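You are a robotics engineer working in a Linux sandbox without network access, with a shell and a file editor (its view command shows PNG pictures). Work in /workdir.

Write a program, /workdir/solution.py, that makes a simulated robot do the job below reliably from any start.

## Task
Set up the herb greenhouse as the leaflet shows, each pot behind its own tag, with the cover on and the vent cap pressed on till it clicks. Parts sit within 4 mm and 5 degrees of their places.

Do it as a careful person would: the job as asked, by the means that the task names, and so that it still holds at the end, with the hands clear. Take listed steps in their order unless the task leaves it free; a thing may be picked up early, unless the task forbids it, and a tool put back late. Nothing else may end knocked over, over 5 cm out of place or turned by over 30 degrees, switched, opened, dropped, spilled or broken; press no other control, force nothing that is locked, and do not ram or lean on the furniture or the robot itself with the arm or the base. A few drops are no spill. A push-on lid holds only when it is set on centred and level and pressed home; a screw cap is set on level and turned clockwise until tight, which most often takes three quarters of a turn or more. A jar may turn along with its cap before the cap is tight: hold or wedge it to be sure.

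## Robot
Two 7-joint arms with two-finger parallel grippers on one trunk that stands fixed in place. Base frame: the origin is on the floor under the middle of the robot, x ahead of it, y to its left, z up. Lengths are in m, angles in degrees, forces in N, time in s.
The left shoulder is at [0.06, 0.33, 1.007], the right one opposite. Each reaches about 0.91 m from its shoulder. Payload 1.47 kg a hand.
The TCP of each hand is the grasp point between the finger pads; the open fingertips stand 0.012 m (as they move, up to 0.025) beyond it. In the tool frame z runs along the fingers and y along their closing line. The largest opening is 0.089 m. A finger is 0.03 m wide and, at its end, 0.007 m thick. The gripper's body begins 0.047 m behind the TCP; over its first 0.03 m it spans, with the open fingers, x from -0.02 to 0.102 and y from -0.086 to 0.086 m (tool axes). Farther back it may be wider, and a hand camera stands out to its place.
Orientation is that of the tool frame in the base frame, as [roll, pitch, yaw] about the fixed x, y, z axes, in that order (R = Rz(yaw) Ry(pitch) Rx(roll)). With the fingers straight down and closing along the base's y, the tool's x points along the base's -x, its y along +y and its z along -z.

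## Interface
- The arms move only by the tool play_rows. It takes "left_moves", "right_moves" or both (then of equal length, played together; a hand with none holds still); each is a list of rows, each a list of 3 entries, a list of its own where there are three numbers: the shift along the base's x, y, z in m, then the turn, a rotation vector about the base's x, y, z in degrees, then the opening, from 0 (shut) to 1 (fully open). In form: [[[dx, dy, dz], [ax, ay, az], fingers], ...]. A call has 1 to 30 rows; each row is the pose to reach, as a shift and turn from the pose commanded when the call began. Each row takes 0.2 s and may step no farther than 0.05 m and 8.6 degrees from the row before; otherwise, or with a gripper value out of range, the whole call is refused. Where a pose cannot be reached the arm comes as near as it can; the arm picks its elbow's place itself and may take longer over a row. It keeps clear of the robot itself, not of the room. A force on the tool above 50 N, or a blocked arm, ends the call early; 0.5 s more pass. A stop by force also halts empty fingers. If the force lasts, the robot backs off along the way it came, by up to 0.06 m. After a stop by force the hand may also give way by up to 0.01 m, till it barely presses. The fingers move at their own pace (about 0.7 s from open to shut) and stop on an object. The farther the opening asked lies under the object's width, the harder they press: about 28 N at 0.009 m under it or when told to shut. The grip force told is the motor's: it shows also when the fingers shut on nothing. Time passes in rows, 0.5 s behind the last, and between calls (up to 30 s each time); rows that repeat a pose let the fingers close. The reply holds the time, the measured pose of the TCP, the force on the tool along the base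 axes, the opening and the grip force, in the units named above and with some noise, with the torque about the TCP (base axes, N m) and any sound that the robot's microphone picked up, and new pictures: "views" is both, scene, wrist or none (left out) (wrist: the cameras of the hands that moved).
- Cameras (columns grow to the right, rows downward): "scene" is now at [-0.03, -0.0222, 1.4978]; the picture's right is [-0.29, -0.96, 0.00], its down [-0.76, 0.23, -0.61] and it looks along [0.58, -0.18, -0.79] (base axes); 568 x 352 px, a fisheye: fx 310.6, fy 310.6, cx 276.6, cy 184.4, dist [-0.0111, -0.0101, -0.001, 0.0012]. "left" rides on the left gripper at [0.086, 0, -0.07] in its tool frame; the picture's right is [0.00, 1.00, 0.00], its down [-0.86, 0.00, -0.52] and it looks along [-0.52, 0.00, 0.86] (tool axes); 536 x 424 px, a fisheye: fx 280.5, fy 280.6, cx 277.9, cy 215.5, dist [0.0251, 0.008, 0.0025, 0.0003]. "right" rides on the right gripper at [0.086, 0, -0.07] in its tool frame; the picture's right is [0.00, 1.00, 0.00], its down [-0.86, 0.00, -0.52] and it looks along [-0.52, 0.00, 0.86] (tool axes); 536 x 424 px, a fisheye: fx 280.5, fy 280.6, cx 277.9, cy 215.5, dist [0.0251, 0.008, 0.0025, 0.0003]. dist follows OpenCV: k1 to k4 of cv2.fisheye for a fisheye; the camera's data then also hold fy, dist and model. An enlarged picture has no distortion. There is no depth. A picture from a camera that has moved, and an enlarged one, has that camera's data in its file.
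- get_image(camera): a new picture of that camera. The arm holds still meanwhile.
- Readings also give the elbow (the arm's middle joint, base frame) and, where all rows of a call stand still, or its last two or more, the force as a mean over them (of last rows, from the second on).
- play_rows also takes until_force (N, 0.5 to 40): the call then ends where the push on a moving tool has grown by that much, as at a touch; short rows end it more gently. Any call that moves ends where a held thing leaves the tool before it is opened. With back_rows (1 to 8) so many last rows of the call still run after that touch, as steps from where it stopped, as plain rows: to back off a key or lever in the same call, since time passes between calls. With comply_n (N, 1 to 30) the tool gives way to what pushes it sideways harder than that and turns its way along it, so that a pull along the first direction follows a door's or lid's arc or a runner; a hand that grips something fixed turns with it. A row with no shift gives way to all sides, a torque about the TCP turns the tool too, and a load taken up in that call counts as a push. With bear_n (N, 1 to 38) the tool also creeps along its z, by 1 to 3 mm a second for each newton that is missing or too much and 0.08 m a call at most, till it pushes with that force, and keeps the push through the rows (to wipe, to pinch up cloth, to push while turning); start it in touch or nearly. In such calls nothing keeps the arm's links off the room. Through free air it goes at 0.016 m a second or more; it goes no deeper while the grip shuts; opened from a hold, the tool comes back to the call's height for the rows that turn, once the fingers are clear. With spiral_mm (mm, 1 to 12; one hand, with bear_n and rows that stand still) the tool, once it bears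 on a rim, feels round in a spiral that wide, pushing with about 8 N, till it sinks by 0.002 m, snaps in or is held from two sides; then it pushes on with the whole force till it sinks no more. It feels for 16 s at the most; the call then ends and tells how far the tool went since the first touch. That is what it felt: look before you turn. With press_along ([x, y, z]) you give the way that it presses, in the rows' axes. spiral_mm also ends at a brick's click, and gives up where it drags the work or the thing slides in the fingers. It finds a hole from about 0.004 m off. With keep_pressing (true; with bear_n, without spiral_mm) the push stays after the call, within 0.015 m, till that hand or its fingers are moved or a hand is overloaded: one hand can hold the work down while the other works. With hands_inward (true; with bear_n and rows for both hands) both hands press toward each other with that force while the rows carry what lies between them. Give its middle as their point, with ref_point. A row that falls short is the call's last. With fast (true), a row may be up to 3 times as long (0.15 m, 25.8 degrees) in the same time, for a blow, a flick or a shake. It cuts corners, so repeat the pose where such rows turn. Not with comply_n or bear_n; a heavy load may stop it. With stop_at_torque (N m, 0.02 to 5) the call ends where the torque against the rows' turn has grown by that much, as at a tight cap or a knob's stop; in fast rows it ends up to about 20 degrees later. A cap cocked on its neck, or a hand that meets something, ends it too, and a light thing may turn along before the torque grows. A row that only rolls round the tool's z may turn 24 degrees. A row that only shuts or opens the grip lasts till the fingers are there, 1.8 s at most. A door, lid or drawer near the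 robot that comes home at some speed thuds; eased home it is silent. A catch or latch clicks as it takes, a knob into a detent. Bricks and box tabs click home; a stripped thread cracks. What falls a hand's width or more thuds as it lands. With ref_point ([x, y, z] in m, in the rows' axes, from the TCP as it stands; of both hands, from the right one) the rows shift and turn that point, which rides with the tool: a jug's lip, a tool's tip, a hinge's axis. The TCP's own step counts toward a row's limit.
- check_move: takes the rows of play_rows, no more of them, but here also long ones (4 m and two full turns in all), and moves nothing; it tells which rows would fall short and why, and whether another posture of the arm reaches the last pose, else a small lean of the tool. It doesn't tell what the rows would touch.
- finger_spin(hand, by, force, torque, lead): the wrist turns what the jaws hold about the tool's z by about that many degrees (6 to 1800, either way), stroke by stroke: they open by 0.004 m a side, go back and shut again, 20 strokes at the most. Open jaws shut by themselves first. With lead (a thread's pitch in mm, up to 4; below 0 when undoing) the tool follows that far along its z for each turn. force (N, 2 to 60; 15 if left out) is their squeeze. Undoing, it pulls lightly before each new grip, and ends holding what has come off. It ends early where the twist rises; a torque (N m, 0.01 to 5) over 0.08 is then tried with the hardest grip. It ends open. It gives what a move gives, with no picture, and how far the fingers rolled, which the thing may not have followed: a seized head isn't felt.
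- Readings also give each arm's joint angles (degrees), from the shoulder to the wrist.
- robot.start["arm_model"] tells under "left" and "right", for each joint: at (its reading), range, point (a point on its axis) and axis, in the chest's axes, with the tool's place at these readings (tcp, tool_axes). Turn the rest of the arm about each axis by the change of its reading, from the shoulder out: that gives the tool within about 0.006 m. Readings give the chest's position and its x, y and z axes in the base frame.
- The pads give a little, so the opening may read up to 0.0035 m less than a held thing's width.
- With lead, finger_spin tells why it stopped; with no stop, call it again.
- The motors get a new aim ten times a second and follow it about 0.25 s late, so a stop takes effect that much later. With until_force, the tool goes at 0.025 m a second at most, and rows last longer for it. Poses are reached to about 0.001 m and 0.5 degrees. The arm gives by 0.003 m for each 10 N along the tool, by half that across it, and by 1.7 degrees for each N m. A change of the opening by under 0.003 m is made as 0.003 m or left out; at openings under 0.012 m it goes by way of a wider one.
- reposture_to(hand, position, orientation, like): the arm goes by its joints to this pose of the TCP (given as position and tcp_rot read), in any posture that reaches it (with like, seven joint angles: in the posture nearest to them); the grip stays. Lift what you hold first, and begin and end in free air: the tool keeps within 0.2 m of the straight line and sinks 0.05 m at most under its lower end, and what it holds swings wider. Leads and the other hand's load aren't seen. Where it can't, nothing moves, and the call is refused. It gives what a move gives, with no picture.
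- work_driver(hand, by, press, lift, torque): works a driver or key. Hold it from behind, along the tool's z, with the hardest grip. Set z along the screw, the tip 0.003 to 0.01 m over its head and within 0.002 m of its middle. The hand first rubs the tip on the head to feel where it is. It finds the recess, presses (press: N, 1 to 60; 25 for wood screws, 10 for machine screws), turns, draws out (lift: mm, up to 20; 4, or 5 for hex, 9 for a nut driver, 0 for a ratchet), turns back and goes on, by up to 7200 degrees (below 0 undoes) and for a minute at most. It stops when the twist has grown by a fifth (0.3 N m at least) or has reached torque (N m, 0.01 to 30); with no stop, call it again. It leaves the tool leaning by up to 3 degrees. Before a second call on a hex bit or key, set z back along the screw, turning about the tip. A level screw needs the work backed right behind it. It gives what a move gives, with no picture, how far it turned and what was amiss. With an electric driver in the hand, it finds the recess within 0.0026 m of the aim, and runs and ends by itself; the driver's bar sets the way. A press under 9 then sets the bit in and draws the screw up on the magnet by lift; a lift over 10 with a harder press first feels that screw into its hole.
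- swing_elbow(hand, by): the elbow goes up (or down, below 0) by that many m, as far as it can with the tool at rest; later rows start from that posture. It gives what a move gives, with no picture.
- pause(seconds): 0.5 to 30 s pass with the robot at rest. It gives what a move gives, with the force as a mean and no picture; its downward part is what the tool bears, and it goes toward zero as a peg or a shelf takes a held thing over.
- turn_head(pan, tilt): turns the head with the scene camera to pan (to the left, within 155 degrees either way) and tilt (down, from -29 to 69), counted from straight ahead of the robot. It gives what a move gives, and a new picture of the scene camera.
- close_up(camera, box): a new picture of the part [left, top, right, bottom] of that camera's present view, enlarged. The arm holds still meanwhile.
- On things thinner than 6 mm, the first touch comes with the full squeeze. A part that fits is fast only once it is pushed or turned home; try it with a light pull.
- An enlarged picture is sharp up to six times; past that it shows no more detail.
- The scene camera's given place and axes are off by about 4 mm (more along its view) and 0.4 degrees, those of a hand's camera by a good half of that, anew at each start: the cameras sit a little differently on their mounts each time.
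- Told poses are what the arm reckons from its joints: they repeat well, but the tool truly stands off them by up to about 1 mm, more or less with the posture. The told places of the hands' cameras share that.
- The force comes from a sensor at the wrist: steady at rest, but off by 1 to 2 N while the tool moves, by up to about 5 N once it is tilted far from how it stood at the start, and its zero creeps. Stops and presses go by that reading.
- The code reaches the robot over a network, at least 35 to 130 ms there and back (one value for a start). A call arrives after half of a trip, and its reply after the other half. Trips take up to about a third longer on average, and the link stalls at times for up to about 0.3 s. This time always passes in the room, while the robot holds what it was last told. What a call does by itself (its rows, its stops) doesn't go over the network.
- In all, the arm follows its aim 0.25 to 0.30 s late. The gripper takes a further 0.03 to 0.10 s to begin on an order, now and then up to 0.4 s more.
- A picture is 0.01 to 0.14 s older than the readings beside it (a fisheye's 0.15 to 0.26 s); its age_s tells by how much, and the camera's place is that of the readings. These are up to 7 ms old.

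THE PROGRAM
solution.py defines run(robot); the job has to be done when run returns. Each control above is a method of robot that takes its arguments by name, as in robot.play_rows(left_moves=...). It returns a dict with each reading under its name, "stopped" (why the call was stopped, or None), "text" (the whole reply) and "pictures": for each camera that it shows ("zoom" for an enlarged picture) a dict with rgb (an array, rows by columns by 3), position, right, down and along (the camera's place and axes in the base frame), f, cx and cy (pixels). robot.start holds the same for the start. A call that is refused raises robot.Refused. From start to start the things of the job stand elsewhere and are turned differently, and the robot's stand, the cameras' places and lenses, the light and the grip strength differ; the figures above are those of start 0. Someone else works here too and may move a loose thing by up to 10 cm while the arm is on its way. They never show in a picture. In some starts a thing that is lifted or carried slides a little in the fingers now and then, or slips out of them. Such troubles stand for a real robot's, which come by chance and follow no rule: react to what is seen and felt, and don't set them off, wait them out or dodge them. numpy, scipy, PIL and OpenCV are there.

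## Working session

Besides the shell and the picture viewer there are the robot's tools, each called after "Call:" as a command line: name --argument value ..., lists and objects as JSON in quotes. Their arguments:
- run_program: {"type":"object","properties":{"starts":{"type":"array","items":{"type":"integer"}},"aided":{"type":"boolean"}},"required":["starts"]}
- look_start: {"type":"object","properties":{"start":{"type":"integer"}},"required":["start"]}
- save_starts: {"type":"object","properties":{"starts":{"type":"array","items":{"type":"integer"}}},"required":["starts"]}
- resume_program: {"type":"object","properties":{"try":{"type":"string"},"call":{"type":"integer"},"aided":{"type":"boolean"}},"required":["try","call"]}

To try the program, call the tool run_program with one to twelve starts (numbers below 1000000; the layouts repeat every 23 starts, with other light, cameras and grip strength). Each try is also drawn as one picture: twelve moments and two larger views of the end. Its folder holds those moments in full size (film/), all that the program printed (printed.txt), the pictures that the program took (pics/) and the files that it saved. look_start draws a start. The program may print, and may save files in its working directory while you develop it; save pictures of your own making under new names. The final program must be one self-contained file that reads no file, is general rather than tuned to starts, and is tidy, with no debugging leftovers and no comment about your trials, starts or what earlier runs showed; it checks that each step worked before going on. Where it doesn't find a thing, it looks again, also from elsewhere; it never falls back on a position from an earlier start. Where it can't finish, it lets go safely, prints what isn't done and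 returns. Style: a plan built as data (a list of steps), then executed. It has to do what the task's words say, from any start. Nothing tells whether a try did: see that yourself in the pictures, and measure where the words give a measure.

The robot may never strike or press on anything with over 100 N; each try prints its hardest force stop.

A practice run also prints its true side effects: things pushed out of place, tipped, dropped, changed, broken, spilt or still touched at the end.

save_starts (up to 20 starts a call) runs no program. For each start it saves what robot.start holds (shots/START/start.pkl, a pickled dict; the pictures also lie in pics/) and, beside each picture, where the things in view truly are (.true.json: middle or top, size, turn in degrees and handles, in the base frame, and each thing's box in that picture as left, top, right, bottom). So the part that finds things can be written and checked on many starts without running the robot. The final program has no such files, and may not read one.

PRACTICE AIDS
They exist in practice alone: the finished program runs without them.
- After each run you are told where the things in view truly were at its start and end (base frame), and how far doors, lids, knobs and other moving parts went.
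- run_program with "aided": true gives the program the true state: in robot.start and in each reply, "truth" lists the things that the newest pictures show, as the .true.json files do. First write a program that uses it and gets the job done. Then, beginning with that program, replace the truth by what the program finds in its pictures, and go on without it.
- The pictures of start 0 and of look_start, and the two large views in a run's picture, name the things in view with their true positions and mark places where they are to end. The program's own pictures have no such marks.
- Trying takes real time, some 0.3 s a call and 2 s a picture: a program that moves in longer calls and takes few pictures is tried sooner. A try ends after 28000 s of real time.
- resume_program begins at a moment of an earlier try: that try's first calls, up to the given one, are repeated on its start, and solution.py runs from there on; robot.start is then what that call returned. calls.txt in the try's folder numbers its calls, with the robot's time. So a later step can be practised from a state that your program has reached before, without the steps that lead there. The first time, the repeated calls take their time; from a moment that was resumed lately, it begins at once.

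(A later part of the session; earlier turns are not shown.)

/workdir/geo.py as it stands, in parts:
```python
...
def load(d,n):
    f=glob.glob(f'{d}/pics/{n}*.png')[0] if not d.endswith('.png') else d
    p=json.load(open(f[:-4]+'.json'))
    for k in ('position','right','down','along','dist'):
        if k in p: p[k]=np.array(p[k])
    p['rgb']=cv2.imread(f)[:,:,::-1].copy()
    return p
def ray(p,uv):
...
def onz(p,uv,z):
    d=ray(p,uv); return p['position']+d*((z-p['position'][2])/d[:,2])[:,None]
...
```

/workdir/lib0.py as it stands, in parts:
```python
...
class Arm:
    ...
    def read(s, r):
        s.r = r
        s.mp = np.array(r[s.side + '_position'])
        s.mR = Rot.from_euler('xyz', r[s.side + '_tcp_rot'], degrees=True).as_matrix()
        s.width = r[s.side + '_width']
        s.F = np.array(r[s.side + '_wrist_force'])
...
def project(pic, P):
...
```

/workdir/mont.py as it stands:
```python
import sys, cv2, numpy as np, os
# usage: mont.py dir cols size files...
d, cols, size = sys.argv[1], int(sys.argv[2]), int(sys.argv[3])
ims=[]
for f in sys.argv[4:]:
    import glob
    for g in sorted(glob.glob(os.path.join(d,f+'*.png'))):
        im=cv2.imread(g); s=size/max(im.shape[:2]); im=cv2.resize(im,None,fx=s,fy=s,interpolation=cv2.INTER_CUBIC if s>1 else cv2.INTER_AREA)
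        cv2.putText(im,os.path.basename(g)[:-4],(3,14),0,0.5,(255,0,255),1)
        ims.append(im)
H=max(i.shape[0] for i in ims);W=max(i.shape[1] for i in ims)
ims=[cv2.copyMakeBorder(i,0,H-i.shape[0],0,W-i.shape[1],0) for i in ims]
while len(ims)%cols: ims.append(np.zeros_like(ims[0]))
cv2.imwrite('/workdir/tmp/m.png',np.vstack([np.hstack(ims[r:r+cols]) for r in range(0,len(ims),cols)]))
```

```bash
cd /workdir; ls runs runs/004*/ runs/004*/pics | tr '\n' ' '
```

```text
runs: 002_start0 003_start0 004_start0 004_start1 004_start10 004_start2 004_start3 004_start9  runs/004_start0/: calls.txt film film.png log.pkl pics printed.txt solution.py  runs/004_start0/pics: 000_left.json 000_left.png 000_right.json 000_right.png 000_scene.json 000_scene.png 004_scene.json 004_scene.png 005_zoom.json 005_zoom.png 006_zoom.json 006_zoom.png 007_zoom.json 007_zoom.png 008_right.json 008_right.png 009_right.json 009_right.png 011_right.json 011_right.png 012_right.json 012_right.png 013_right.json 013_right.png 015_right.json 015_right.png 016_right.json 016_right.png 017_right.json 017_right.png 019_right.json 019_right.png 021_left.json 021_left.png 023_left.json 023_left.png 024_left.json 024_left.png 025_left.json 025_left.png 027_left.json 027_left.png 028_left.json 028_left.png 029_left.json 029_left.png 031_left.json 031_left.png 032_left.json 032_left.png  runs/004_start1/: calls.txt film film.png log.pkl pics printed.txt solution.py  runs/004_start1/pics: 000_left.json 000_left.png 000_right.json 000_right.png 000_scene.json 000_scene.png 004_scene.json 004_scene.png 005_zoom.json 005_zoom.png 006_zoom.json 006_zoom.png 007_zoom.json 007_zoom.png 008_right.json 008_right.png 009_right.json 009_right.png 011_right.json 011_right.png 012_right.json 012_right.png 013_right.json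 013_right.png 015_right.json 015_right.png 016_right.json 016_right.png 017_right.json 017_right.png 019_right.json 019_right.png 022_left.json 022_left.png 023_left.json 023_left.png 025_left.json 025_left.png 026_left.json 026_left.png 027_left.json 027_left.png 029_left.json 029_left.png 030_left.json 030_left.png 031_left.json 031_left.png 033_left.json 033_left.png  runs/004_start10/: calls.txt film film.png log.pkl pics printed.txt solution.py  runs/004_start10/pics: 000_left.json 000_left.png 000_right.json 000_right.png 000_scene.json 000_scene.png 004_scene.json 004_scene.png 005_zoom.json 005_zoom.png 006_zoom.json 006_zoom.png 007_zoom.json 007_zoom.png 008_right.json 008_right.png 009_right.json 009_right.png 011_right.json 011_right.png 012_right.json 012_right.png 013_right.json 013_right.png 015_right.json 015_right.png 016_right.json 016_right.png 017_right.json 017_right.png 019_right.json 019_right.png 022_left.json 022_left.png 023_left.json 023_left.png 025_left.json 025_left.png 026_left.json 026_left.png 027_left.json 027_left.png 029_left.json 029_left.png 030_left.json 030_left.png 031_left.json 031_left.png 033_left.json 033_left.png  runs/004_start2/: calls.txt film film.png log.pkl pics printed.txt solution.py  runs/004_start2/pics: 000_left.json 000_left.png 000_right.json 000_right.png 000_scene.json 000_scene.png 004_scene.json 004_scene.png 005_zoom.json 005_zoom.png 006_zoom.json 006_zoom.png 007_zoom.json 007_zoom.png 008_right.json 008_right.png 009_right.json 009_right.png 011_right.json 011_right.png 012_right.json 012_right.png 013_right.json 013_right.png 015_right.json 015_right.png 016_right.json 016_right.png 017_right.json 017_right.png 019_right.json 019_right.png 022_left.json 022_left.png 023_left.json 023_left.png 025_left.json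 025_left.png 026_left.json 026_left.png 027_left.json 027_left.png 029_left.json 029_left.png 030_left.json 030_left.png 031_left.json 031_left.png 033_left.json 033_left.png  runs/004_start3/: calls.txt film film.png log.pkl pics printed.txt solution.py  runs/004_start3/pics: 000_left.json 000_left.png 000_right.json 000_right.png 000_scene.json 000_scene.png 004_scene.json 004_scene.png 005_zoom.json 005_zoom.png 006_zoom.json 006_zoom.png 007_zoom.json 007_zoom.png 008_right.json 008_right.png 009_right.json 009_right.png 011_right.json 011_right.png 012_right.json 012_right.png 013_right.json 013_right.png 015_right.json 015_right.png 016_right.json 016_right.png 017_right.json 017_right.png 019_right.json 019_right.png 021_left.json 021_left.png 023_left.json 023_left.png 024_left.json 024_left.png 025_left.json 025_left.png 027_left.json 027_left.png 028_left.json 028_left.png 029_left.json 029_left.png 031_left.json 031_left.png 032_left.json 032_left.png  runs/004_start9/: calls.txt film film.png log.pkl pics printed.txt solution.py  runs/004_start9/pics: 000_left.json 000_left.png 000_right.json 000_right.png 000_scene.json 000_scene.png 004_scene.json 004_scene.png 005_zoom.json 005_zoom.png 006_zoom.json 006_zoom.png 007_zoom.json 007_zoom.png 008_right.json 008_right.png 009_right.json 009_right.png 011_right.json 011_right.png 012_right.json 012_right.png 013_right.json 013_right.png 015_right.json 015_right.png 016_right.json 016_right.png 017_right.json 017_right.png 019_right.json 019_right.png 022_left.json 022_left.png 023_left.json 023_left.png 025_left.json 025_left.png 026_left.json 026_left.png 027_left.json 027_left.png 029_left.json 029_left.png 030_left.json 030_left.png 031_left.json 031_left.png 033_left.json 033_left.png 
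```

```bash
cd /workdir; python3 -c "
import pickle
for s in (0,3):
  for side,r,p in pickle.load(open(f'runs/004_start{s}/log.pkl','rb')):
    print(s,side,r[side+'_position'],r[side+'_joint angles'],r[side+'_elbow'],[l for l in r['text'].split('\n') if 'row' in l])
"; mkdir -p tmp/a; rm -f tmp/a/*; for s in 0 1 2 3 9 10; do for n in 005 007; do cp runs/004_start$s/pics/${n}_zoom.png tmp/a/${n}_$s.png; done; done; python3 mont.py tmp/a 4 380 005 007
```

```text
0 right [0.5968, -0.2364, 1.003] [-21.8, -5.6, 32.3, 128.1, -5.2, 27.1, 15.1] [0.085, -0.3099, 1.3029] []
0 right [0.6117, -0.2082, 0.9732] [-12.1, 18.9, 40.8, 100.7, -45.6, 70.0, 105.1] [0.1971, -0.3239, 1.2708] []
0 right [0.6555, -0.2599, 0.9332] [-26.9, 31.0, 44.5, 90.6, -27.6, 65.7, 63.9] [0.24, -0.3801, 1.239] []
0 right [0.648, -0.2367, 0.9266] [-35.8, 29.4, 54.1, 100.5, -31.9, 55.2, 29.9] [0.2228, -0.3949, 1.247] []
0 right [0.6549, -0.2146, 0.9332] [-35.0, 39.4, 60.7, 89.7, -34.4, 66.9, -8.9] [0.2549, -0.4102, 1.2169] []
0 right [0.6124, -0.2656, 0.9728] [-75.8, 43.8, 88.2, 114.4, -27.2, 46.8, -40.3] [0.1611, -0.5149, 1.217] []
0 right [0.5628, -0.2751, 0.9295] [-96.2, 26.8, 92.1, 147.9, -28.9, -3.5, -13.4] [0.0979, -0.465, 1.269] []
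0 right [0.5636, -0.1993, 0.9281] [-128.1, -24.4, 163.0, 107.6, 125.9, -43.4, -73.4] [0.175, -0.2079, 1.2529] []
0 right [0.678, -0.0184, 0.9352] [-148.9, -57.8, 176.4, 34.9, 174.1, -54.5, -165.2] [0.2978, -0.1901, 1.1188] ['right hand out of reach, approached as far as the arm can: row 7 (row 7: joint 3, 5 at its end (1 is at the shoulder); short by 0.011 m and 3.0 degrees)']
0 left [0.6028, 0.2898, 0.9956] [-10.9, -4.6, 15.4, 129.3, -2.2, 25.2, 6.3] [0.0889, 0.3211, 1.3029] []
0 left [0.6182, 0.3199, 0.9652] [-13.4, 9.3, 5.9, 111.9, 34.6, 51.7, -87.9] [0.1582, 0.3481, 1.2881] []
0 left [0.6623, 0.2672, 0.9252] [3.7, 25.0, 1.5, 91.7, 2.8, 59.3, -36.0] [0.2311, 0.3179, 1.25] []
0 left [0.6517, 0.2899, 0.9184] [9.3, 19.1, -5.8, 103.5, 1.5, 47.6, 2.9] [0.204, 0.312, 1.2671] []
0 left [0.6622, 0.3123, 0.9249] [13.3, 25.0, -12.7, 92.4, 2.2, 59.2, 40.9] [0.2278, 0.302, 1.251] []
0 left [0.6186, 0.2613, 0.9654] [35.2, 13.6, -20.1, 106.5, -29.3, 56.6, 91.6] [0.166, 0.277, 1.2799] []
0 left [0.5689, 0.2519, 0.9205] [37.5, 0.0, -21.5, 135.3, -74.2, 32.2, 107.6] [0.1111, 0.3149, 1.3] []
0 left [0.5691, 0.3287, 0.921] [81.9, -50.8, -93.7, 139.5, -71.8, 14.4, 9.2] [0.0799, 0.5643, 1.19] []
0 left [0.6856, 0.019, 0.9361] [159.3, -45.9, -117.5, 93.9, -69.2, 42.2, 47.8] [0.2891, 0.367, 1.1931] []
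3 right [0.6034, -0.2565, 1.0031] [-21.7, -4.6, 29.9, 127.2, -4.7, 27.4, 12.3] [0.0899, -0.3142, 1.303] []
3 right [0.6189, -0.2285, 0.9729] [-12.2, 18.2, 38.0, 101.3, -45.3, 68.2, 103.1] [0.195, -0.3261, 1.2721] []
3 right [0.6625, -0.2796, 0.9334] [-26.3, 31.2, 41.6, 89.0, -26.2, 65.7, 61.0] [0.242, -0.3811, 1.2369] []
3 right [0.6542, -0.2571, 0.9255] [-36.0, 28.8, 51.5, 100.2, -29.7, 54.1, 26.3] [0.222, -0.3961, 1.2478] []
3 right [0.6625, -0.2344, 0.9335] [-34.7, 38.5, 57.9, 88.7, -33.1, 66.6, -11.9] [0.2532, -0.4099, 1.2189] []
3 right [0.6196, -0.2861, 0.9733] [-75.8, 40.7, 85.1, 112.6, -20.7, 47.0, -46.7] [0.158, -0.5059, 1.2259] []
3 right [0.5698, -0.2945, 0.929] [-96.7, 28.5, 92.3, 146.8, -18.6, -1.3, -24.7] [0.0963, -0.4731, 1.2659] []
3 right [0.5704, -0.2193, 0.9286] [-121.3, -24.9, 151.5, 108.3, 130.9, -38.5, -79.0] [0.1669, -0.202, 1.2531] []
3 right [0.6549, -0.0209, 0.9355] [-147.9, -46.5, 176.5, 54.4, 174.2, -46.2, -166.4] [0.2722, -0.2002, 1.1701] []
3 left [0.6041, 0.2902, 0.9959] [-9.1, -4.4, 13.6, 129.0, -3.0, 25.3, 7.3] [0.0899, 0.3219, 1.303] []
3 left [0.62, 0.3205, 0.9653] [-12.2, 9.7, 4.5, 111.4, 34.9, 51.9, -88.0] [0.159, 0.3473, 1.2868] []
3 left [0.6643, 0.268, 0.925] [4.9, 25.4, 0.0, 91.1, 3.2, 59.6, -36.6] [0.2328, 0.3151, 1.2491] []
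3 left [0.6552, 0.2917, 0.9187] [10.3, 19.6, -7.2, 102.8, 2.6, 47.7, 1.9] [0.2062, 0.3099, 1.266] []
3 left [0.6635, 0.3137, 0.9247] [14.3, 25.6, -14.2, 91.6, 3.3, 59.8, 40.0] [0.2308, 0.2999, 1.249] []
3 left [0.6204, 0.2623, 0.9657] [36.9, 14.0, -22.1, 106.3, -29.0, 56.3, 91.4] [0.1661, 0.2748, 1.2798] []
3 left [0.5709, 0.2527, 0.9208] [39.3, 0.3, -23.9, 135.0, -73.3, 31.5, 106.5] [0.1121, 0.3152, 1.3] []
3 left [0.5713, 0.3286, 0.9206] [36.1, 29.1, -66.3, 126.0, -86.9, -57.9, 60.2] [0.218, 0.2739, 1.2529] []
3 left [0.6503, 0.0453, 0.9332] [58.2, 54.7, -69.4, 74.4, -108.3, -54.0, 142.4] [0.2329, 0.1439, 1.1611] ['left hand out of reach, approached as far as the arm can: row 9 (row 9: the arm would meet the other arm; short by 0.029 m and 1.0 degrees)']
```

View /workdir/tmp/m.png

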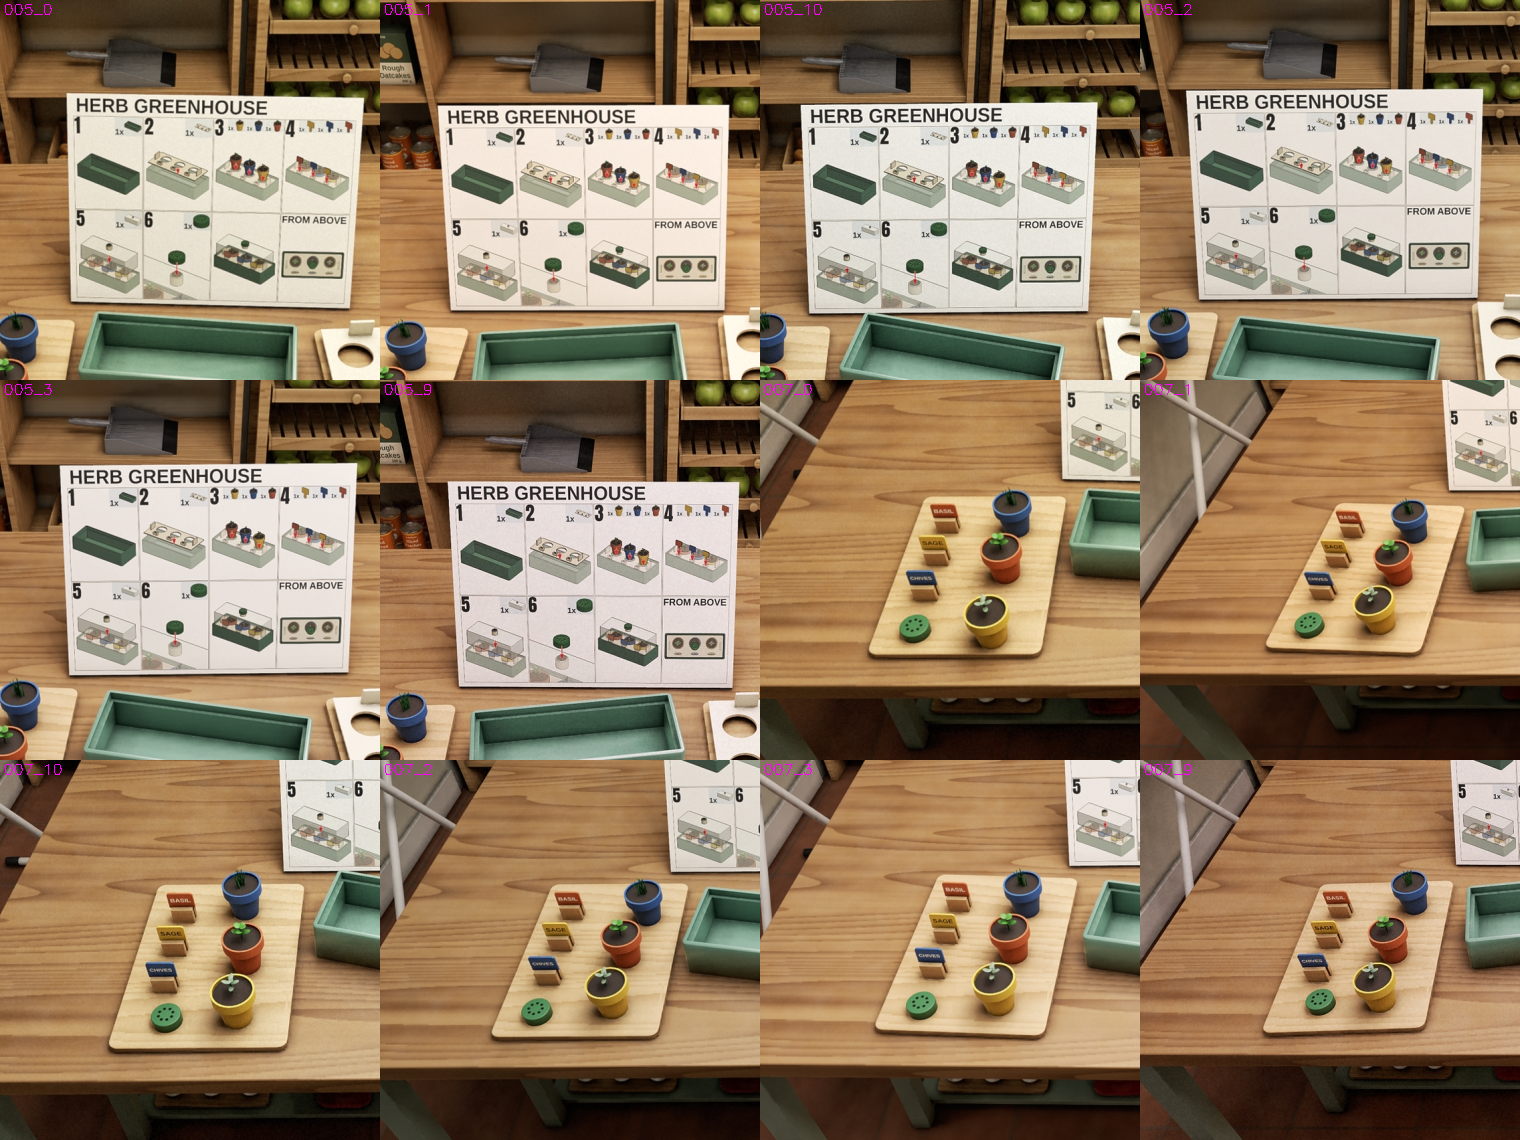

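```bash
cd /workdir; cat > ba.py <<'EOF'
from geo import *
import pickle, itertools, sys
from scipy.optimize import least_squares
from scipy.spatial.transform import Rotation as Rot
def camray(p,uv,df=0,dc=(0,0)):
    q=dict(p); q['right'],q['down'],q['along']=np.eye(3); q['f']=p['f']*(1+df); q['fy']=p['fy']*(1+df); q['cx']=p['cx']+dc[0]; q['cy']=p['cy']+dc[1]
    return ray(q,uv)
def axes(p):
    A=np.array([p['right'],p['down'],p['along']]).T; u,_,v=np.linalg.svd(A); return u@v
def ortho(p,centre,z=0.755,res=0.0008,n=640):
    g=(np.arange(n)-n/2)*res
    X,Y=np.meshgrid(centre[0]+g,centre[1]+g)
    P=np.stack([X.ravel(),Y.ravel(),np.full(X.size,z)],-1)
    from lib0 import project
    uv=project(p,P).reshape(n,n,2).astype(np.float32)
    return cv2.remap(p['rgb'],uv[...,0],uv[...,1],cv2.INTER_CUBIC),uv
def matches(pics,centre):
    sift=cv2.SIFT_create(contrastThreshold=0.01,enable_precise_upscale=True); F=[]
    for p in pics:
        im,uv=ortho(p,centre); g=cv2.cvtColor(im,cv2.COLOR_RGB2GRAY)
        ok=((uv[...,0]>15)&(uv[...,0]<520)&(uv[...,1]>10)&(uv[...,1]<375)).astype(np.uint8)
        dark=cv2.dilate((g<25).astype(np.uint8),np.ones((15,15)))
        k,d=sift.detectAndCompute(g,ok*(1-dark)); pt=np.array([x.pt for x in k],np.float32)
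        F.append((pt,cv2.remap(uv,pt[None,:,0],pt[None,:,1],cv2.INTER_LINEAR)[0],d))
    M=[]
    for i,j in itertools.combinations(range(len(pics)),2):
        m=cv2.BFMatcher().knnMatch(F[i][2],F[j][2],k=2)
        m=np.array([(a.queryIdx,a.trainIdx) for a,b in m if a.distance<0.75*b.distance]).reshape(-1,2)
        m=m[np.linalg.norm(F[i][0][m[:,0]]-F[j][0][m[:,1]],axis=1)<30]
        if len(m)>5: M.append((i,j,F[i][1][m[:,0]],F[j][1][m[:,1]]))
    return M
def solve(pics,M,lens=False,sig=0.3):
    A=[axes(p) for p in pics]; n=len(pics)
    def res(x):
        dR=Rot.from_rotvec(x[3:6],degrees=True).as_matrix(); out=[]
        e=x[9:].reshape(n,6)
        O=[p['position']+a@x[:3]/1000+ee[:3]/1000 for p,a,ee in zip(pics,A,e)]
        B=[Rot.from_rotvec(ee[3:],degrees=True).as_matrix()@a@dR for a,ee in zip(A,e)]
        for i,j,u,v in M:
            a=camray(pics[i],u,x[6]/100,x[7:9])@B[i].T; b=camray(pics[j],v,x[6]/100,x[7:9])@B[j].T
            t=O[j]-O[i]; na=np.cross(t,a); nb=np.cross(t,b)
            r=(na*b).sum(1)/np.sqrt((na**2).sum(1)+(nb**2).sum(1))*280/0.3
            out.append(r)
        r=np.concatenate(out); res.r=r
        r=np.sign(r)*np.sqrt(np.log1p(r**2))
        return np.r_[r,x[:3]/3,x[3:6]/0.3,x[6]/(0.5 if lens else 1e-3),x[7:9]/(1 if lens else 1e-3),(e[:,:3]/sig).ravel(),(e[:,3:]/(sig/10)).ravel()]
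    r=least_squares(res,np.zeros(9+6*n)); res(r.x)
    return r.x,np.median(abs(res.r))*0.3,len(res.r)
if __name__=='__main__':
  out={}
  for s in (0,1,2,3,9,10):
    log=pickle.load(open(f'runs/004_start{s}/log.pkl','rb'))
    for side in ('right','left'):
        L=[l for l in log if l[0]==side][:8]; pics=[l[2] for l in L]
        c=np.mean([onz(p,[p['cx'],p['cy']],0.76)[0] for p in pics],0)
        M=matches(pics,c)
        for lens in (False,True):
            x,m,n=solve(pics,M,lens)
            print(s,side,x[:9].round(2),round(m,3),n,x[9:].reshape(-1,6).std(0).round(2))
            out[s,side,lens]=x
  pickle.dump(out,open('tmp/ba.pkl','wb'))
EOF
time python3 ba.py
```

```text
0 right [-0.83  1.23 -1.17  0.09  0.06 -0.09  0.    0.   -0.  ] 0.291 2300 [0.2  0.25 0.22 0.01 0.01 0.03]
0 right [-0.7   1.16 -1.7   0.03  0.18 -0.14  1.2   0.7   0.26] 0.288 2300 [0.19 0.26 0.21 0.01 0.01 0.03]
0 left [-0.78  1.31 -0.31  0.   -0.14 -0.02  0.    0.   -0.  ] 0.538 2239 [0.15 0.26 0.12 0.02 0.01 0.03]
0 left [-0.77  1.17 -0.94  0.1  -0.04 -0.04  1.53  0.48 -0.53] 0.535 2239 [0.16 0.25 0.13 0.02 0.01 0.03]
1 right [-0.24  1.4  -3.51  0.38  0.04  0.04  0.   -0.    0.  ] 0.32 2086 [0.24 0.36 0.17 0.03 0.02 0.01]
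1 right [-0.43  0.89 -3.85  0.3  -0.06 -0.    1.14 -0.62  0.04] 0.314 2086 [0.23 0.42 0.16 0.02 0.03 0.02]
1 left [ 0.42  1.52  0.12 -0.03  0.18  0.16  0.   -0.   -0.  ] 0.349 3665 [0.12 0.18 0.17 0.02 0.03 0.01]
1 left [ 0.39  1.41 -0.72 -0.03  0.05  0.16  1.35 -0.61 -0.07] 0.345 3665 [0.13 0.19 0.2  0.02 0.03 0.01]
2 right [ 1.05  2.89 -2.59  0.15  0.04  0.06  0.   -0.    0.  ] 0.257 2752 [0.15 0.2  0.2  0.01 0.01 0.03]
2 right [ 1.01  2.76 -3.25  0.11 -0.08  0.05  0.92 -0.58  0.09] 0.256 2752 [0.15 0.18 0.19 0.02 0.01 0.02]
2 left [ 0.55 -1.43  1.97  0.01 -0.02 -0.07  0.   -0.   -0.  ] 0.273 3557 [0.11 0.28 0.17 0.02 0.01 0.02]
2 left [ 0.55 -1.54  1.52  0.   -0.13 -0.1   0.85 -0.49 -0.04] 0.274 3557 [0.14 0.28 0.18 0.02 0.01 0.02]
3 right [ 1.15 -0.1  -8.7  -0.15 -0.01 -0.01  0.   -0.   -0.  ] 0.449 1588 [0.16 0.2  0.37 0.01 0.01 0.02]
3 right [ 1.05 -0.34 -9.24 -0.05 -0.17 -0.    1.03 -0.81 -0.65] 0.448 1588 [0.13 0.22 0.38 0.01 0.01 0.02]
3 left [ 0.04 -0.57  4.55 -0.    0.27 -0.2   0.   -0.   -0.  ] 0.269 3014 [0.16 0.16 0.2  0.01 0.01 0.01]
3 left [ 0.04 -0.62  4.03 -0.06  0.19 -0.2   0.95 -0.34  0.25] 0.268 3014 [0.18 0.16 0.23 0.01 0.01 0.01]
9 right [ 0.14  3.32  2.01  0.06 -0.05  0.04  0.   -0.    0.  ] 0.411 1659 [0.13 0.32 0.1  0.01 0.01 0.02]
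9 right [ 0.29  3.73  1.48 -0.14 -0.03  0.    1.03  0.2   1.35] 0.406 1659 [0.13 0.29 0.14 0.01 0.01 0.02]
9 left [-0.69 -0.49 -3.37 -0.13  0.36 -0.12  0.   -0.    0.  ] 0.314 3798 [0.21 0.24 0.23 0.02 0.01 0.02]
9 left [-0.68 -0.42 -4.3  -0.32  0.29 -0.15  1.3  -0.33  1.03] 0.31 3798 [0.21 0.26 0.26 0.02 0.01 0.02]
10 right [-0.63  0.02 -1.13 -0.08 -0.19 -0.09  0.    0.   -0.  ] 0.319 2428 [0.15 0.25 0.22 0.02 0.02 0.02]
10 right [-0.47 -0.24 -1.85 -0.05 -0.13 -0.13  1.21  0.42 -0.31] 0.314 2428 [0.16 0.28 0.26 0.01 0.02 0.02]
10 left [-1.18 -0.38 -2.27 -0.19 -0.03 -0.22  0.   -0.   -0.  ] 0.315 3819 [0.15 0.21 0.22 0.03 0.02 0.02]
10 left [-1.21 -0.53 -2.89 -0.15 -0.13 -0.24  1.27 -0.55 -0.27] 0.313 3819 [0.14 0.21 0.26 0.03 0.02 0.02]
real	3m23.504s
user	4m33.279s
sys	0m1.067s
```

```bash
cd /workdir; python3 -c "
from geo import *
import pickle
log=pickle.load(open('runs/004_start2/log.pkl','rb'))
st=np.array([l[2]['rgb'] for l in log if l[0]=='right'])
mx=np.sort(st,0)[-3]
im=(255*(mx[240:]/255.)**0.5).astype(np.uint8)[:,:,::-1]
cv2.imwrite('tmp/m.png',cv2.resize(im,None,fx=3,fy=3,interpolation=cv2.INTER_CUBIC))
"

```

```text
(no output)
```

View /workdir/tmp/m.png

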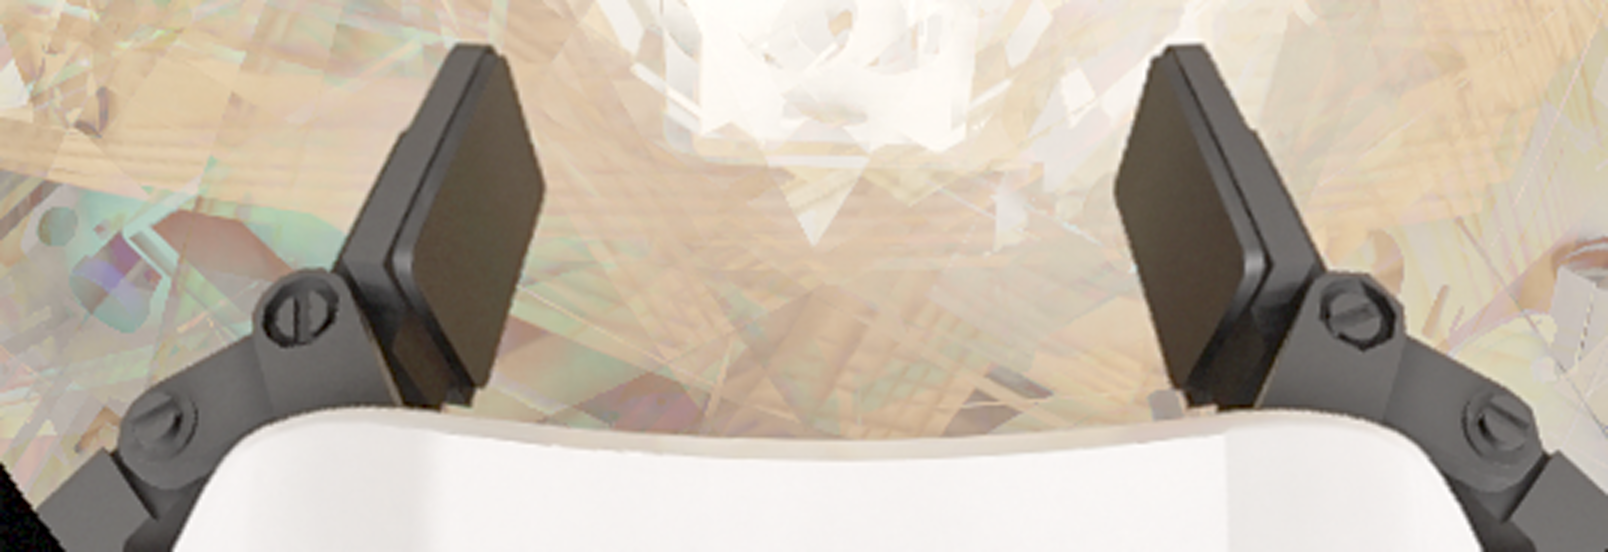

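```bash
cd /workdir; mkdir -p src; cat > src/a_head.py <<'EOF'
"""Sets up the herb greenhouse: deck, pots, tags, cover and vent cap.

Lengths are in m and angles in degrees. A pose is a 4 x 4 matrix in the base frame.
"""
from collections import namedtuple
from itertools import permutations

import cv2
import numpy as np
from scipy.spatial.transform import Rotation

EOF
cat > src/b_geom.py <<'EOF'

# ---------------------------------------------------------------- geometry

UP = np.array([0.0, 0.0, 1.0])


def pose_of(position=(0, 0, 0), rotation=np.eye(3)):
    pose = np.eye(4)
    pose[:3, :3], pose[:3, 3] = rotation, position
    return pose


def turn(vector):
    return Rotation.from_rotvec(vector, degrees=True).as_matrix()


def turn_vector(rotation):
    return Rotation.from_matrix(rotation).as_rotvec(degrees=True)


def upright(position, yaw=0.0):
    return pose_of(position, turn(yaw * UP))


def place(pose, points):
    return np.asarray(points, float) @ pose[:3, :3].T + pose[:3, 3]


def shifted(pose, shift):
    return pose_of(pose[:3, 3] + shift, pose[:3, :3])


def nudged(pose, step):
    """The pose shifted by step[:3] and turned about its own origin by step[3:]."""
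    return pose_of(pose[:3, 3] + step[:3], turn(step[3:]) @ pose[:3, :3])


def heading(vector):
    return float(np.degrees(np.arctan2(vector[1], vector[0])))


def yaw_of(pose):
    return heading(pose[:3, 0])


def tilt_of(pose):
    return float(np.degrees(np.arccos(np.clip(pose[2, 2], -1, 1))))


def nearest(angle, to, period):
    return to + (angle - to + period / 2) % period - period / 2


def apart(a, b):
    """Level distance between two poses."""
    return float(np.linalg.norm(a[:2, 3] - b[:2, 3]))


def circle(radius, z, x=0.0, y=0.0, count=36):
    a = np.linspace(0, 2 * np.pi, count, endpoint=False)
    return np.stack([x + radius * np.cos(a), y + radius * np.sin(a), np.full(count, z)], 1)


def box(xs, ys, zs):
    return np.array([(x, y, z) for x in xs for y in ys for z in zs], float)


def rectangle(length, width, z, x=0.0, y=0.0):
    return box((x - length / 2, x + length / 2), (y - width / 2, y + width / 2), (z,))

EOF
cat > src/d_view.py <<'EOF'

# ---------------------------------------------------------------- pictures

class View:
    """A picture, its camera's pose, and the convex bodies that hide parts of it."""

    def __init__(self, picture, mount_error=np.eye(4), blockers=()):
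        self.rgb = np.asarray(picture["rgb"], np.float32)
        axes = np.array([picture["right"], picture["down"], picture["along"]], float).T
        self.pose = pose_of(picture["position"], Rotation.from_matrix(axes).as_matrix()) @ mount_error
        self.focal = np.array([picture["f"], picture.get("fy", picture["f"])], float)
        self.middle = np.array([picture["cx"], picture["cy"]], float)
        self.dist = picture["dist"] if picture.get("model") == "fisheye" else None
        self.blockers = list(blockers)
        self.fields = {}

    def flat(self, points):
        """Points on the camera's unit plane."""
        local = (np.asarray(points, float) - self.pose[:3, 3]) @ self.pose[:3, :3]
        return local[..., :2] / np.maximum(local[..., 2:], 1e-4)

    def bend(self, angle):
        return 1 + sum(k * angle ** (2 * i + 2) for i, k in enumerate(self.dist))

    def project(self, points):
        flat = self.flat(points)
        if self.dist is not None:
            radius = np.maximum(np.linalg.norm(flat, axis=-1, keepdims=True), 1e-9)
            angle = np.arctan(radius)
            flat = flat * angle * self.bend(angle) / radius
        return flat * self.focal + self.middle

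    def rays(self, pixels):
        flat = (np.asarray(pixels, float) - self.middle) / self.focal
        if self.dist is not None:
            radius = np.maximum(np.linalg.norm(flat, axis=-1, keepdims=True), 1e-9)
            angle = radius
            for _ in range(6):
                angle = radius / self.bend(angle)
            flat = flat * np.tan(angle) / radius
        return np.concatenate([flat, np.ones_like(flat[..., :1])], -1) @ self.pose[:3, :3].T

    def on_level(self, pixels, z):
        rays = self.rays(pixels)
        return self.pose[:3, 3] + rays * (z - self.pose[2, 3]) / rays[..., 2:]

    def pixel_size(self, point):
        return float(np.linalg.norm(point - self.pose[:3, 3]) / self.focal[0])

    def hull(self, points):
        """Indices of the points that make a convex body's outline, clockwise in the picture."""
        return cv2.convexHull((1000 * self.flat(points)).astype(np.float32), returnPoints=False)[:, 0]

    def covered(self, points, body, margin=0.0):
        """Which points lie within the outline of a convex body, widened by margin pixels."""
        corners = self.flat(body[self.hull(body)])
        sides = np.roll(corners, -1, 0) - corners
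        outward = sides[:, ::-1] * (1, -1) / np.maximum(np.linalg.norm(sides, axis=1, keepdims=True), 1e-12)
        beyond = self.flat(points) @ outward.T - (corners * outward).sum(1)
        return beyond.max(-1) * self.focal[0] < margin

    def shows(self, points, margin=3.0):
        pixels = self.project(points)
        seen = ((pixels > margin) & (pixels < np.array(self.rgb.shape[1::-1]) - 1 - margin)).all(-1)
        for body in self.blockers:
            seen &= ~self.covered(points, body, margin)
        return seen

    def field(self, name):
        if name not in self.fields:
            self.fields[name] = FIELDS[name](cv2.GaussianBlur(self.rgb, (0, 0), 0.8)).astype(np.float32)
        return self.fields[name]


def sample(image, pixels):
    pixels = np.asarray(pixels, np.float32)
    grid = pixels.reshape(-1, pixels.shape[-2], 2)
    values = cv2.remap(image, grid[..., 0], grid[..., 1], cv2.INTER_LINEAR, borderMode=cv2.BORDER_REPLICATE)
    return values.reshape(pixels.shape[:-1] + image.shape[2:])


def share(rgb, weights):
    """A mix of the colour channels, relative to the brightness."""
    return rgb @ np.array(weights, np.float32) / (rgb.mean(-1) + 25)


FIELDS = {
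    "light": lambda rgb: rgb.mean(-1) / 150,
    "dark": lambda rgb: -rgb.mean(-1) / 150,
    "green": lambda rgb: share(rgb, (-1, 1, 0)),
}

EOF
cat > src/e_fit.py <<'EOF'

# ---------------------------------------------------------------- fitting outlines to pictures

# A convex body, or with chain an open clockwise line, inside which the named field is higher.
Outline = namedtuple("Outline", "field points chain behind", defaults=(False, ()))
Fit = namedtuple("Fit", "pose support seen")


def trace(view, pose, outline, margin):
    """Points along the visible part of an outline, in the thing's frame, and their outward normals."""
    corners = outline.points
    if not outline.chain:
        order = view.hull(place(pose, corners))
        corners = corners[np.append(order, order[0])]
    run = np.append(0, np.cumsum(np.linalg.norm(np.diff(view.project(place(pose, corners)), axis=0), axis=1)))
    count = int(np.clip(run[-1] / 2.5, 4, 160))
    at = (np.arange(count) + 0.5) * run[-1] / count
    points, ahead = (np.stack([np.interp(s, run, c) for c in corners.T], 1) for s in (at, at + 0.05))
    world = place(pose, points)
    along = view.project(place(pose, ahead)) - view.project(world)
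    normals = along[:, ::-1] * (1, -1) / np.maximum(np.linalg.norm(along, axis=1, keepdims=True), 1e-9)
    seen = view.shows(world, margin)
    for body in outline.behind:
        seen &= ~view.covered(world, place(pose, body), margin)
    return points[seen], normals[seen], count


def find_edges(field, pixels, normals, reach):
    """Where the field falls most steeply along each normal: offsets in pixels, and the falls."""
    steps = np.arange(-np.ceil(reach) - 1.5, np.ceil(reach) + 1.6, 0.5)
    profiles = sample(field, pixels[:, None] + normals[:, None] * steps[:, None])
    falls, steps = profiles[:, :-4] - profiles[:, 4:], steps[2:-2]
    peaks = (falls[:, 1:-1] >= falls[:, :-2]) & (falls[:, 1:-1] >= falls[:, 2:])
    liking = falls[:, 1:-1] * peaks * (1 - 0.5 * (steps[1:-1] / steps[-1]) ** 2)
    best, rows = liking.argmax(1) + 1, np.arange(len(pixels))
    before, fall, after = (falls[rows, best + k] for k in (-1, 0, 1))
    fine = np.clip(0.5 * (before - after) / np.minimum(before - 2 * fall + after, -1e-9), -1, 1)
    return steps[best] + 0.5 * fine, np.where(liking.max(1) > 0, fall, 0.0)


def fit(views, pose, outlines, spread, reaches):
    """Moves a thing's pose till its outlines lie on the pictures' edges.

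    spread tells how far each of the six coordinates may be off; reaches are the search distances of
    the passes. support is the share of the visible outline that found an edge, seen the visible share.
    """
    free = np.flatnonzero(spread)
    units = np.diag(np.asarray(spread, float))[free]
    state = np.zeros(len(free))
    for reach in reaches:
        now = nudged(pose, state @ units)
        probes = [nudged(pose, state @ units + 0.01 * unit) for unit in units]
        parts, total = [], 0
        for view in views:
            window = max(1.5, reach / view.pixel_size(now[:3, 3]))
            for outline in outlines:
                points, normals, count = trace(view, now, outline, 2.5)
                total += count
                if len(points):
                    pixels = view.project(place(now, points))
                    offsets, falls = find_edges(view.field(outline.field), pixels, normals, window)
                    slopes = [((view.project(place(p, points)) - pixels) * normals).sum(1) / 0.01 for p in probes]
                    parts.append(np.column_stack([offsets, falls, np.full(len(points), window)] + slopes))
        if not parts:
            return Fit(pose, 0.0, 0.0)
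        table = np.vstack(parts)
        offsets, falls, windows, slopes = table[:, 0], table[:, 1], table[:, 2], table[:, 3:]
        trust = np.clip((falls - 0.015) / 0.06, 0, 1)
        step = np.zeros(len(free))
        for tightness in (1, 1, 2, 2, 4, 4):
            misses = offsets - slopes @ step
            weights = trust / (1 + (misses / np.maximum(windows / tightness, 0.6)) ** 2) ** 2
            normal = slopes.T @ (slopes * weights[:, None]) + np.eye(len(free))
            step = np.linalg.solve(normal, slopes.T @ (weights * offsets) - state)
        state = state + step
    found = (trust > 0.3) & (np.abs(offsets - slopes @ step) < np.maximum(1.0, windows / 2))
    return Fit(nudged(pose, state @ units), float(found.mean()), len(found) / total)

EOF
cat > dev.py <<'EOF'
import glob,pickle,json,sys
for f in sorted(glob.glob('/workdir/src/*.py')): exec(compile(open(f).read(),f,'exec'))
np.set_printoptions(precision=4,suppress=True,linewidth=170)
def toolpose(r,side): return pose_of(r[side+'_position'],Rotation.from_euler('xyz',r[side+'_tcp_rot'],degrees=True).as_matrix())
def loadpic(f):
    p=json.load(open(f[:-4]+'.json')); p['rgb']=cv2.imread(f)[:,:,::-1].copy(); return p
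def draw(view,items,scale=2,crop=None,gamma=1):
    im=(255*(view.rgb[:,:,::-1]/255)**gamma).astype(np.uint8)
    im=cv2.resize(im,None,fx=scale,fy=scale,interpolation=cv2.INTER_CUBIC); allp=[]
    for pose,outlines in items:
        for o in outlines:
            P,N,_=trace(view,pose,o,2.5)
            for p in view.project(place(pose,P)):
                q=(p+0.5)*scale-0.5; allp.append(q); cv2.circle(im,tuple(int(round(c*16)) for c in q),10,(255,0,255),-1,cv2.LINE_AA,4)
    if crop and allp:
        a=np.maximum(np.min(allp,0)-crop,0).astype(int); b=(np.max(allp,0)+crop).astype(int); im=im[a[1]:b[1],a[0]:b[0]]
    return im
def sheet(ims,cols,size=None,out='/workdir/tmp/m.png',labels=None):
    if size: ims=[cv2.resize(i,None,fx=size/max(i.shape[:2]),fy=size/max(i.shape[:2]),interpolation=cv2.INTER_AREA if size<max(i.shape[:2]) else cv2.INTER_CUBIC) for i in ims]
    H=max(i.shape[0] for i in ims);W=max(i.shape[1] for i in ims)
    ims=[cv2.copyMakeBorder(i,0,H-i.shape[0],0,W-i.shape[1],0) for i in ims]
    if labels:
        for i,l in zip(ims,labels): cv2.putText(i,str(l),(3,14),0,0.5,(255,255,0),1)
    while len(ims)%cols: ims.append(np.zeros_like(ims[0]))
    cv2.imwrite(out,np.vstack([np.hstack(ims[r:r+cols]) for r in range(0,len(ims),cols)]))
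EOF
cat > fing.py <<'EOF'
from dev import *
from scipy.optimize import least_squares
ba=pickle.load(open('tmp/ba.pkl','rb'))
D={}
for s in (0,1,2,3,9,10):
    log=pickle.load(open(f'runs/004_start{s}/log.pkl','rb'))
    for side in ('right','left'):
        x=ba[s,side,False]; E=pose_of(x[:3]/1000,turn(x[3:6])); V=[]
        for sd,r,p in log:
            if sd==side:
                v=View(p,E); v.pose=np.linalg.inv(toolpose(r,side))@v.pose; V.append(v)
        D[s,side]=V
v=D[2,'right'][0]
def back(uv,axis,val):
    d=v.rays(np.array([(uv[0]+.5)/3-.5,240+(uv[1]+.5)/3-.5])); o=v.pose[:3,3]; return o+d*(val-o[axis])/d[axis]
segs=[((30+12,510),(100,457),0,0.008),((158,381),(243,341),0,0.012),((340,258),(395,143),0,0.015),((415,119),(450,53),0,0.015),((461,44),(486,44),0,0.015),((511,72),(540,170),1,-0.04435),((541,203),(489,372),1,-0.04435)]
X0=np.array([[back(a,ax,val),back(b,ax,val)] for a,b,ax,val in segs]); print(X0*1000)
def model(X): return [Outline('dark',s,True) for s in X]+[Outline('dark',s[::-1]*(1,-1,1),True) for s in X]
X=X0.copy()
for it in range(3):
    obs=[];G={}
    for k,V in D.items():
        f=fit(V,np.eye(4),model(X),[.003]*3+[.3]*3,[.002,.001,.0005]); G[k]=f.pose
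        print(k,f.pose[:3,3]*1000,turn_vector(f.pose[:3,:3]),round(f.support,2))
        for i,o in enumerate(model(X)):
            R=[]
            for w in V:
                P,N,_=trace(w,f.pose,o,2.5); px=w.project(place(f.pose,P)); off,fall=find_edges(w.field('dark'),px,N,2)
                R.append(w.rays((px+N*off[:,None])[fall>0.1]))
            R=np.vstack(R); obs.append((k,i,np.mean([w.pose[:3,3] for w in V],0),R/np.linalg.norm(R,axis=1)[:,None]))
    keys=list(D); n=len(segs)
    def res(z):
        Xn=X0+z[:n*6].reshape(n,2,3)/1000; M=model(Xn); e=z[n*6:].reshape(-1,7); out=[]
        for k,i,o,R in obs:
            ee=e[keys.index(k)]; a,b=place(nudged(np.eye(4),np.r_[ee[:3]/1000,ee[3:6]]),M[i].points)-o
            nn=np.cross(a,b); nn/=np.linalg.norm(nn); r=(R@nn*280-ee[6])/0.2
            out.append(np.sign(r)*np.sqrt(np.log1p(r*r))/3)
        return np.r_[np.concatenate(out),z[:n*6]/1.5,(e[:,:3]/0.5).ravel(),(e[:,3:6]/0.08).ravel(),e[:,6]/0.3]
    z=least_squares(res,np.r_[(X-X0).ravel()*1000,np.concatenate([np.r_[G[k][:3,3]*1000,turn_vector(G[k][:3,:3]),0] for k in keys])],max_nfev=15).x
    X=X0+z[:n*6].reshape(n,2,3)/1000; print(z[n*6:].reshape(-1,7).round(2))
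print(repr((X*1000).round(2).reshape(n,6).tolist())); np.save('tmp/fing.npy',X)
cv2.imwrite('tmp/m.png',draw(v,[(G[2,'right'],model(X))],3,20,0.5))
EOF
time python3 fing.py | tail -26
```

```text
[[[  8.     -79.0838 -60.8703]
  [  8.     -74.9747 -52.983 ]]

 [[ 12.     -68.5935 -43.9762]
  [ 12.     -60.4582 -36.8704]]

 [[ 15.     -51.1654 -26.2425]
  [ 15.     -51.534   -8.6763]]

 [[ 15.     -50.5226  -4.3566]
  [ 15.     -50.566    8.5614]]

 [[ 15.     -49.6541  10.5508]
  [ 15.     -45.9461  10.7433]]

 [[  8.6332 -44.35    12.4962]
  [-10.9507 -44.35    12.0491]]

 [[-15.1123 -44.35     8.8888]
  [-15.2513 -44.35   -21.2244]]]
(0, 'right') [ 0.5373  1.0847 -0.0981] [-0.0847 -0.4565  0.0159] 0.55
(0, 'left') [ 1.9243  1.0288 -2.3855] [-0.2162 -0.3938 -0.0743] 0.61Traceback (most recent call last):
  File "/workdir/fing.py", line 28, in <module>
    P,N,_=trace(w,f.pose,o,2.5); px=w.project(place(f.pose,P)); off,fall=find_edges(w.field('dark'),px,N,2)
                                                                         ~~~~~~~~~~^^^^^^^^^^^^^^^^^^^^^^^^
  File "/workdir/src/e_fit.py", line 31, in find_edges
    profiles = sample(field, pixels[:, None] + normals[:, None] * steps[:, None])
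  File "/workdir/src/d_view.py", line 78, in sample
    values = cv2.remap(image, grid[..., 0], grid[..., 1], cv2.INTER_LINEAR, borderMode=cv2.BORDER_REPLICATE)
cv2.error: OpenCV(4.12.0) /io/opencv/modules/imgproc/src/imgwarp.cpp:1703: error: (-215:Assertion failed) !_map1.empty() in function 'remap'


real	0m1.032s
user	0m0.840s
sys	0m0.312s
```

```bash
cd /workdir; sed -i 's/segs=\[((30+12,510),(100,457),0,0.008),/segs=[/' fing.py; time python3 fing.py | tail -25
```

```text
(0, 'right') [-0.253   1.1221  0.9125] [ 0.0136 -0.1208 -0.0538] 0.66
(0, 'left') [ 0.9843  1.1078 -1.2443] [-0.0494  0.1919 -0.0692] 0.76
(1, 'right') [0.0401 0.1327 0.0342] [-0.0034  0.041   0.0147] 0.57
(1, 'left') [ 1.5638  0.3532 -0.5169] [0.1269 0.0979 0.1607] 0.54
(2, 'right') [-0.9957  0.0219  1.2524] [-0.1181  0.1162  0.0854] 0.53
(2, 'left') [ 0.076  -0.1865 -1.0337] [ 0.0502 -0.023  -0.0209] 0.72
(3, 'right') [-0.857   0.0983  1.4965] [ 0.0818 -0.0169 -0.0518] 0.7
(3, 'left') [-1.1122  0.6312  0.0519] [-0.0304 -0.0401  0.1167] 0.57
(9, 'right') [-0.0918  0.4968 -0.7238] [0.0728 0.2382 0.0089] 0.6
(9, 'left') [ 0.5132 -0.1929 -1.7458] [-0.1096  0.1752 -0.0158] 0.7
(10, 'right') [-1.0393  0.475   2.5724] [ 0.1152 -0.3561 -0.0491] 0.64
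(10, 'left') [ 1.3158 -0.1853 -1.6592] [ 0.1402 -0.1038  0.033 ] 0.68
[[-0.33  1.11  0.85  0.03  0.02 -0.05 -0.04]
 [ 0.88  1.02 -1.23 -0.01  0.02  0.01  0.02]
 [-0.06  0.16  0.02  0.    0.01  0.07  0.04]
 [ 1.41  0.31 -0.27  0.11  0.   -0.05  0.02]
 [-0.93  0.04  1.09 -0.    0.08  0.06 -0.06]
 [ 0.17 -0.29 -0.82  0.01 -0.07  0.    0.07]
 [-0.9  -0.    1.21  0.04 -0.05 -0.01 -0.2 ]
 [-0.92  0.53  0.27  0.03 -0.08  0.01  0.17]
 [-0.13  0.47 -0.65 -0.    0.08  0.01 -0.01]
 [ 0.63 -0.14 -1.82 -0.03  0.06  0.04 -0.02]
 [-1.1   0.39  2.56 -0.02 -0.04 -0.01  0.01]
 [ 1.41 -0.05 -1.62  0.08 -0.02 -0.05 -0.  ]]
[[11.03, -69.15, -43.31, 11.53, -61.22, -36.01], [12.06, -54.76, -26.35, 11.69, -54.97, -8.79], [17.49, -49.71, -4.26, 17.04, -49.93, 8.64], [15.39, -49.7, 10.12, 15.54, -46.02, 9.91], [8.59, -43.75, 10.13, -10.98, -43.94, 10.44], [-13.96, -43.95, 8.93, -12.98, -43.49, -21.14]]
real	0m40.323s
user	0m50.061s
sys	0m0.513s
```

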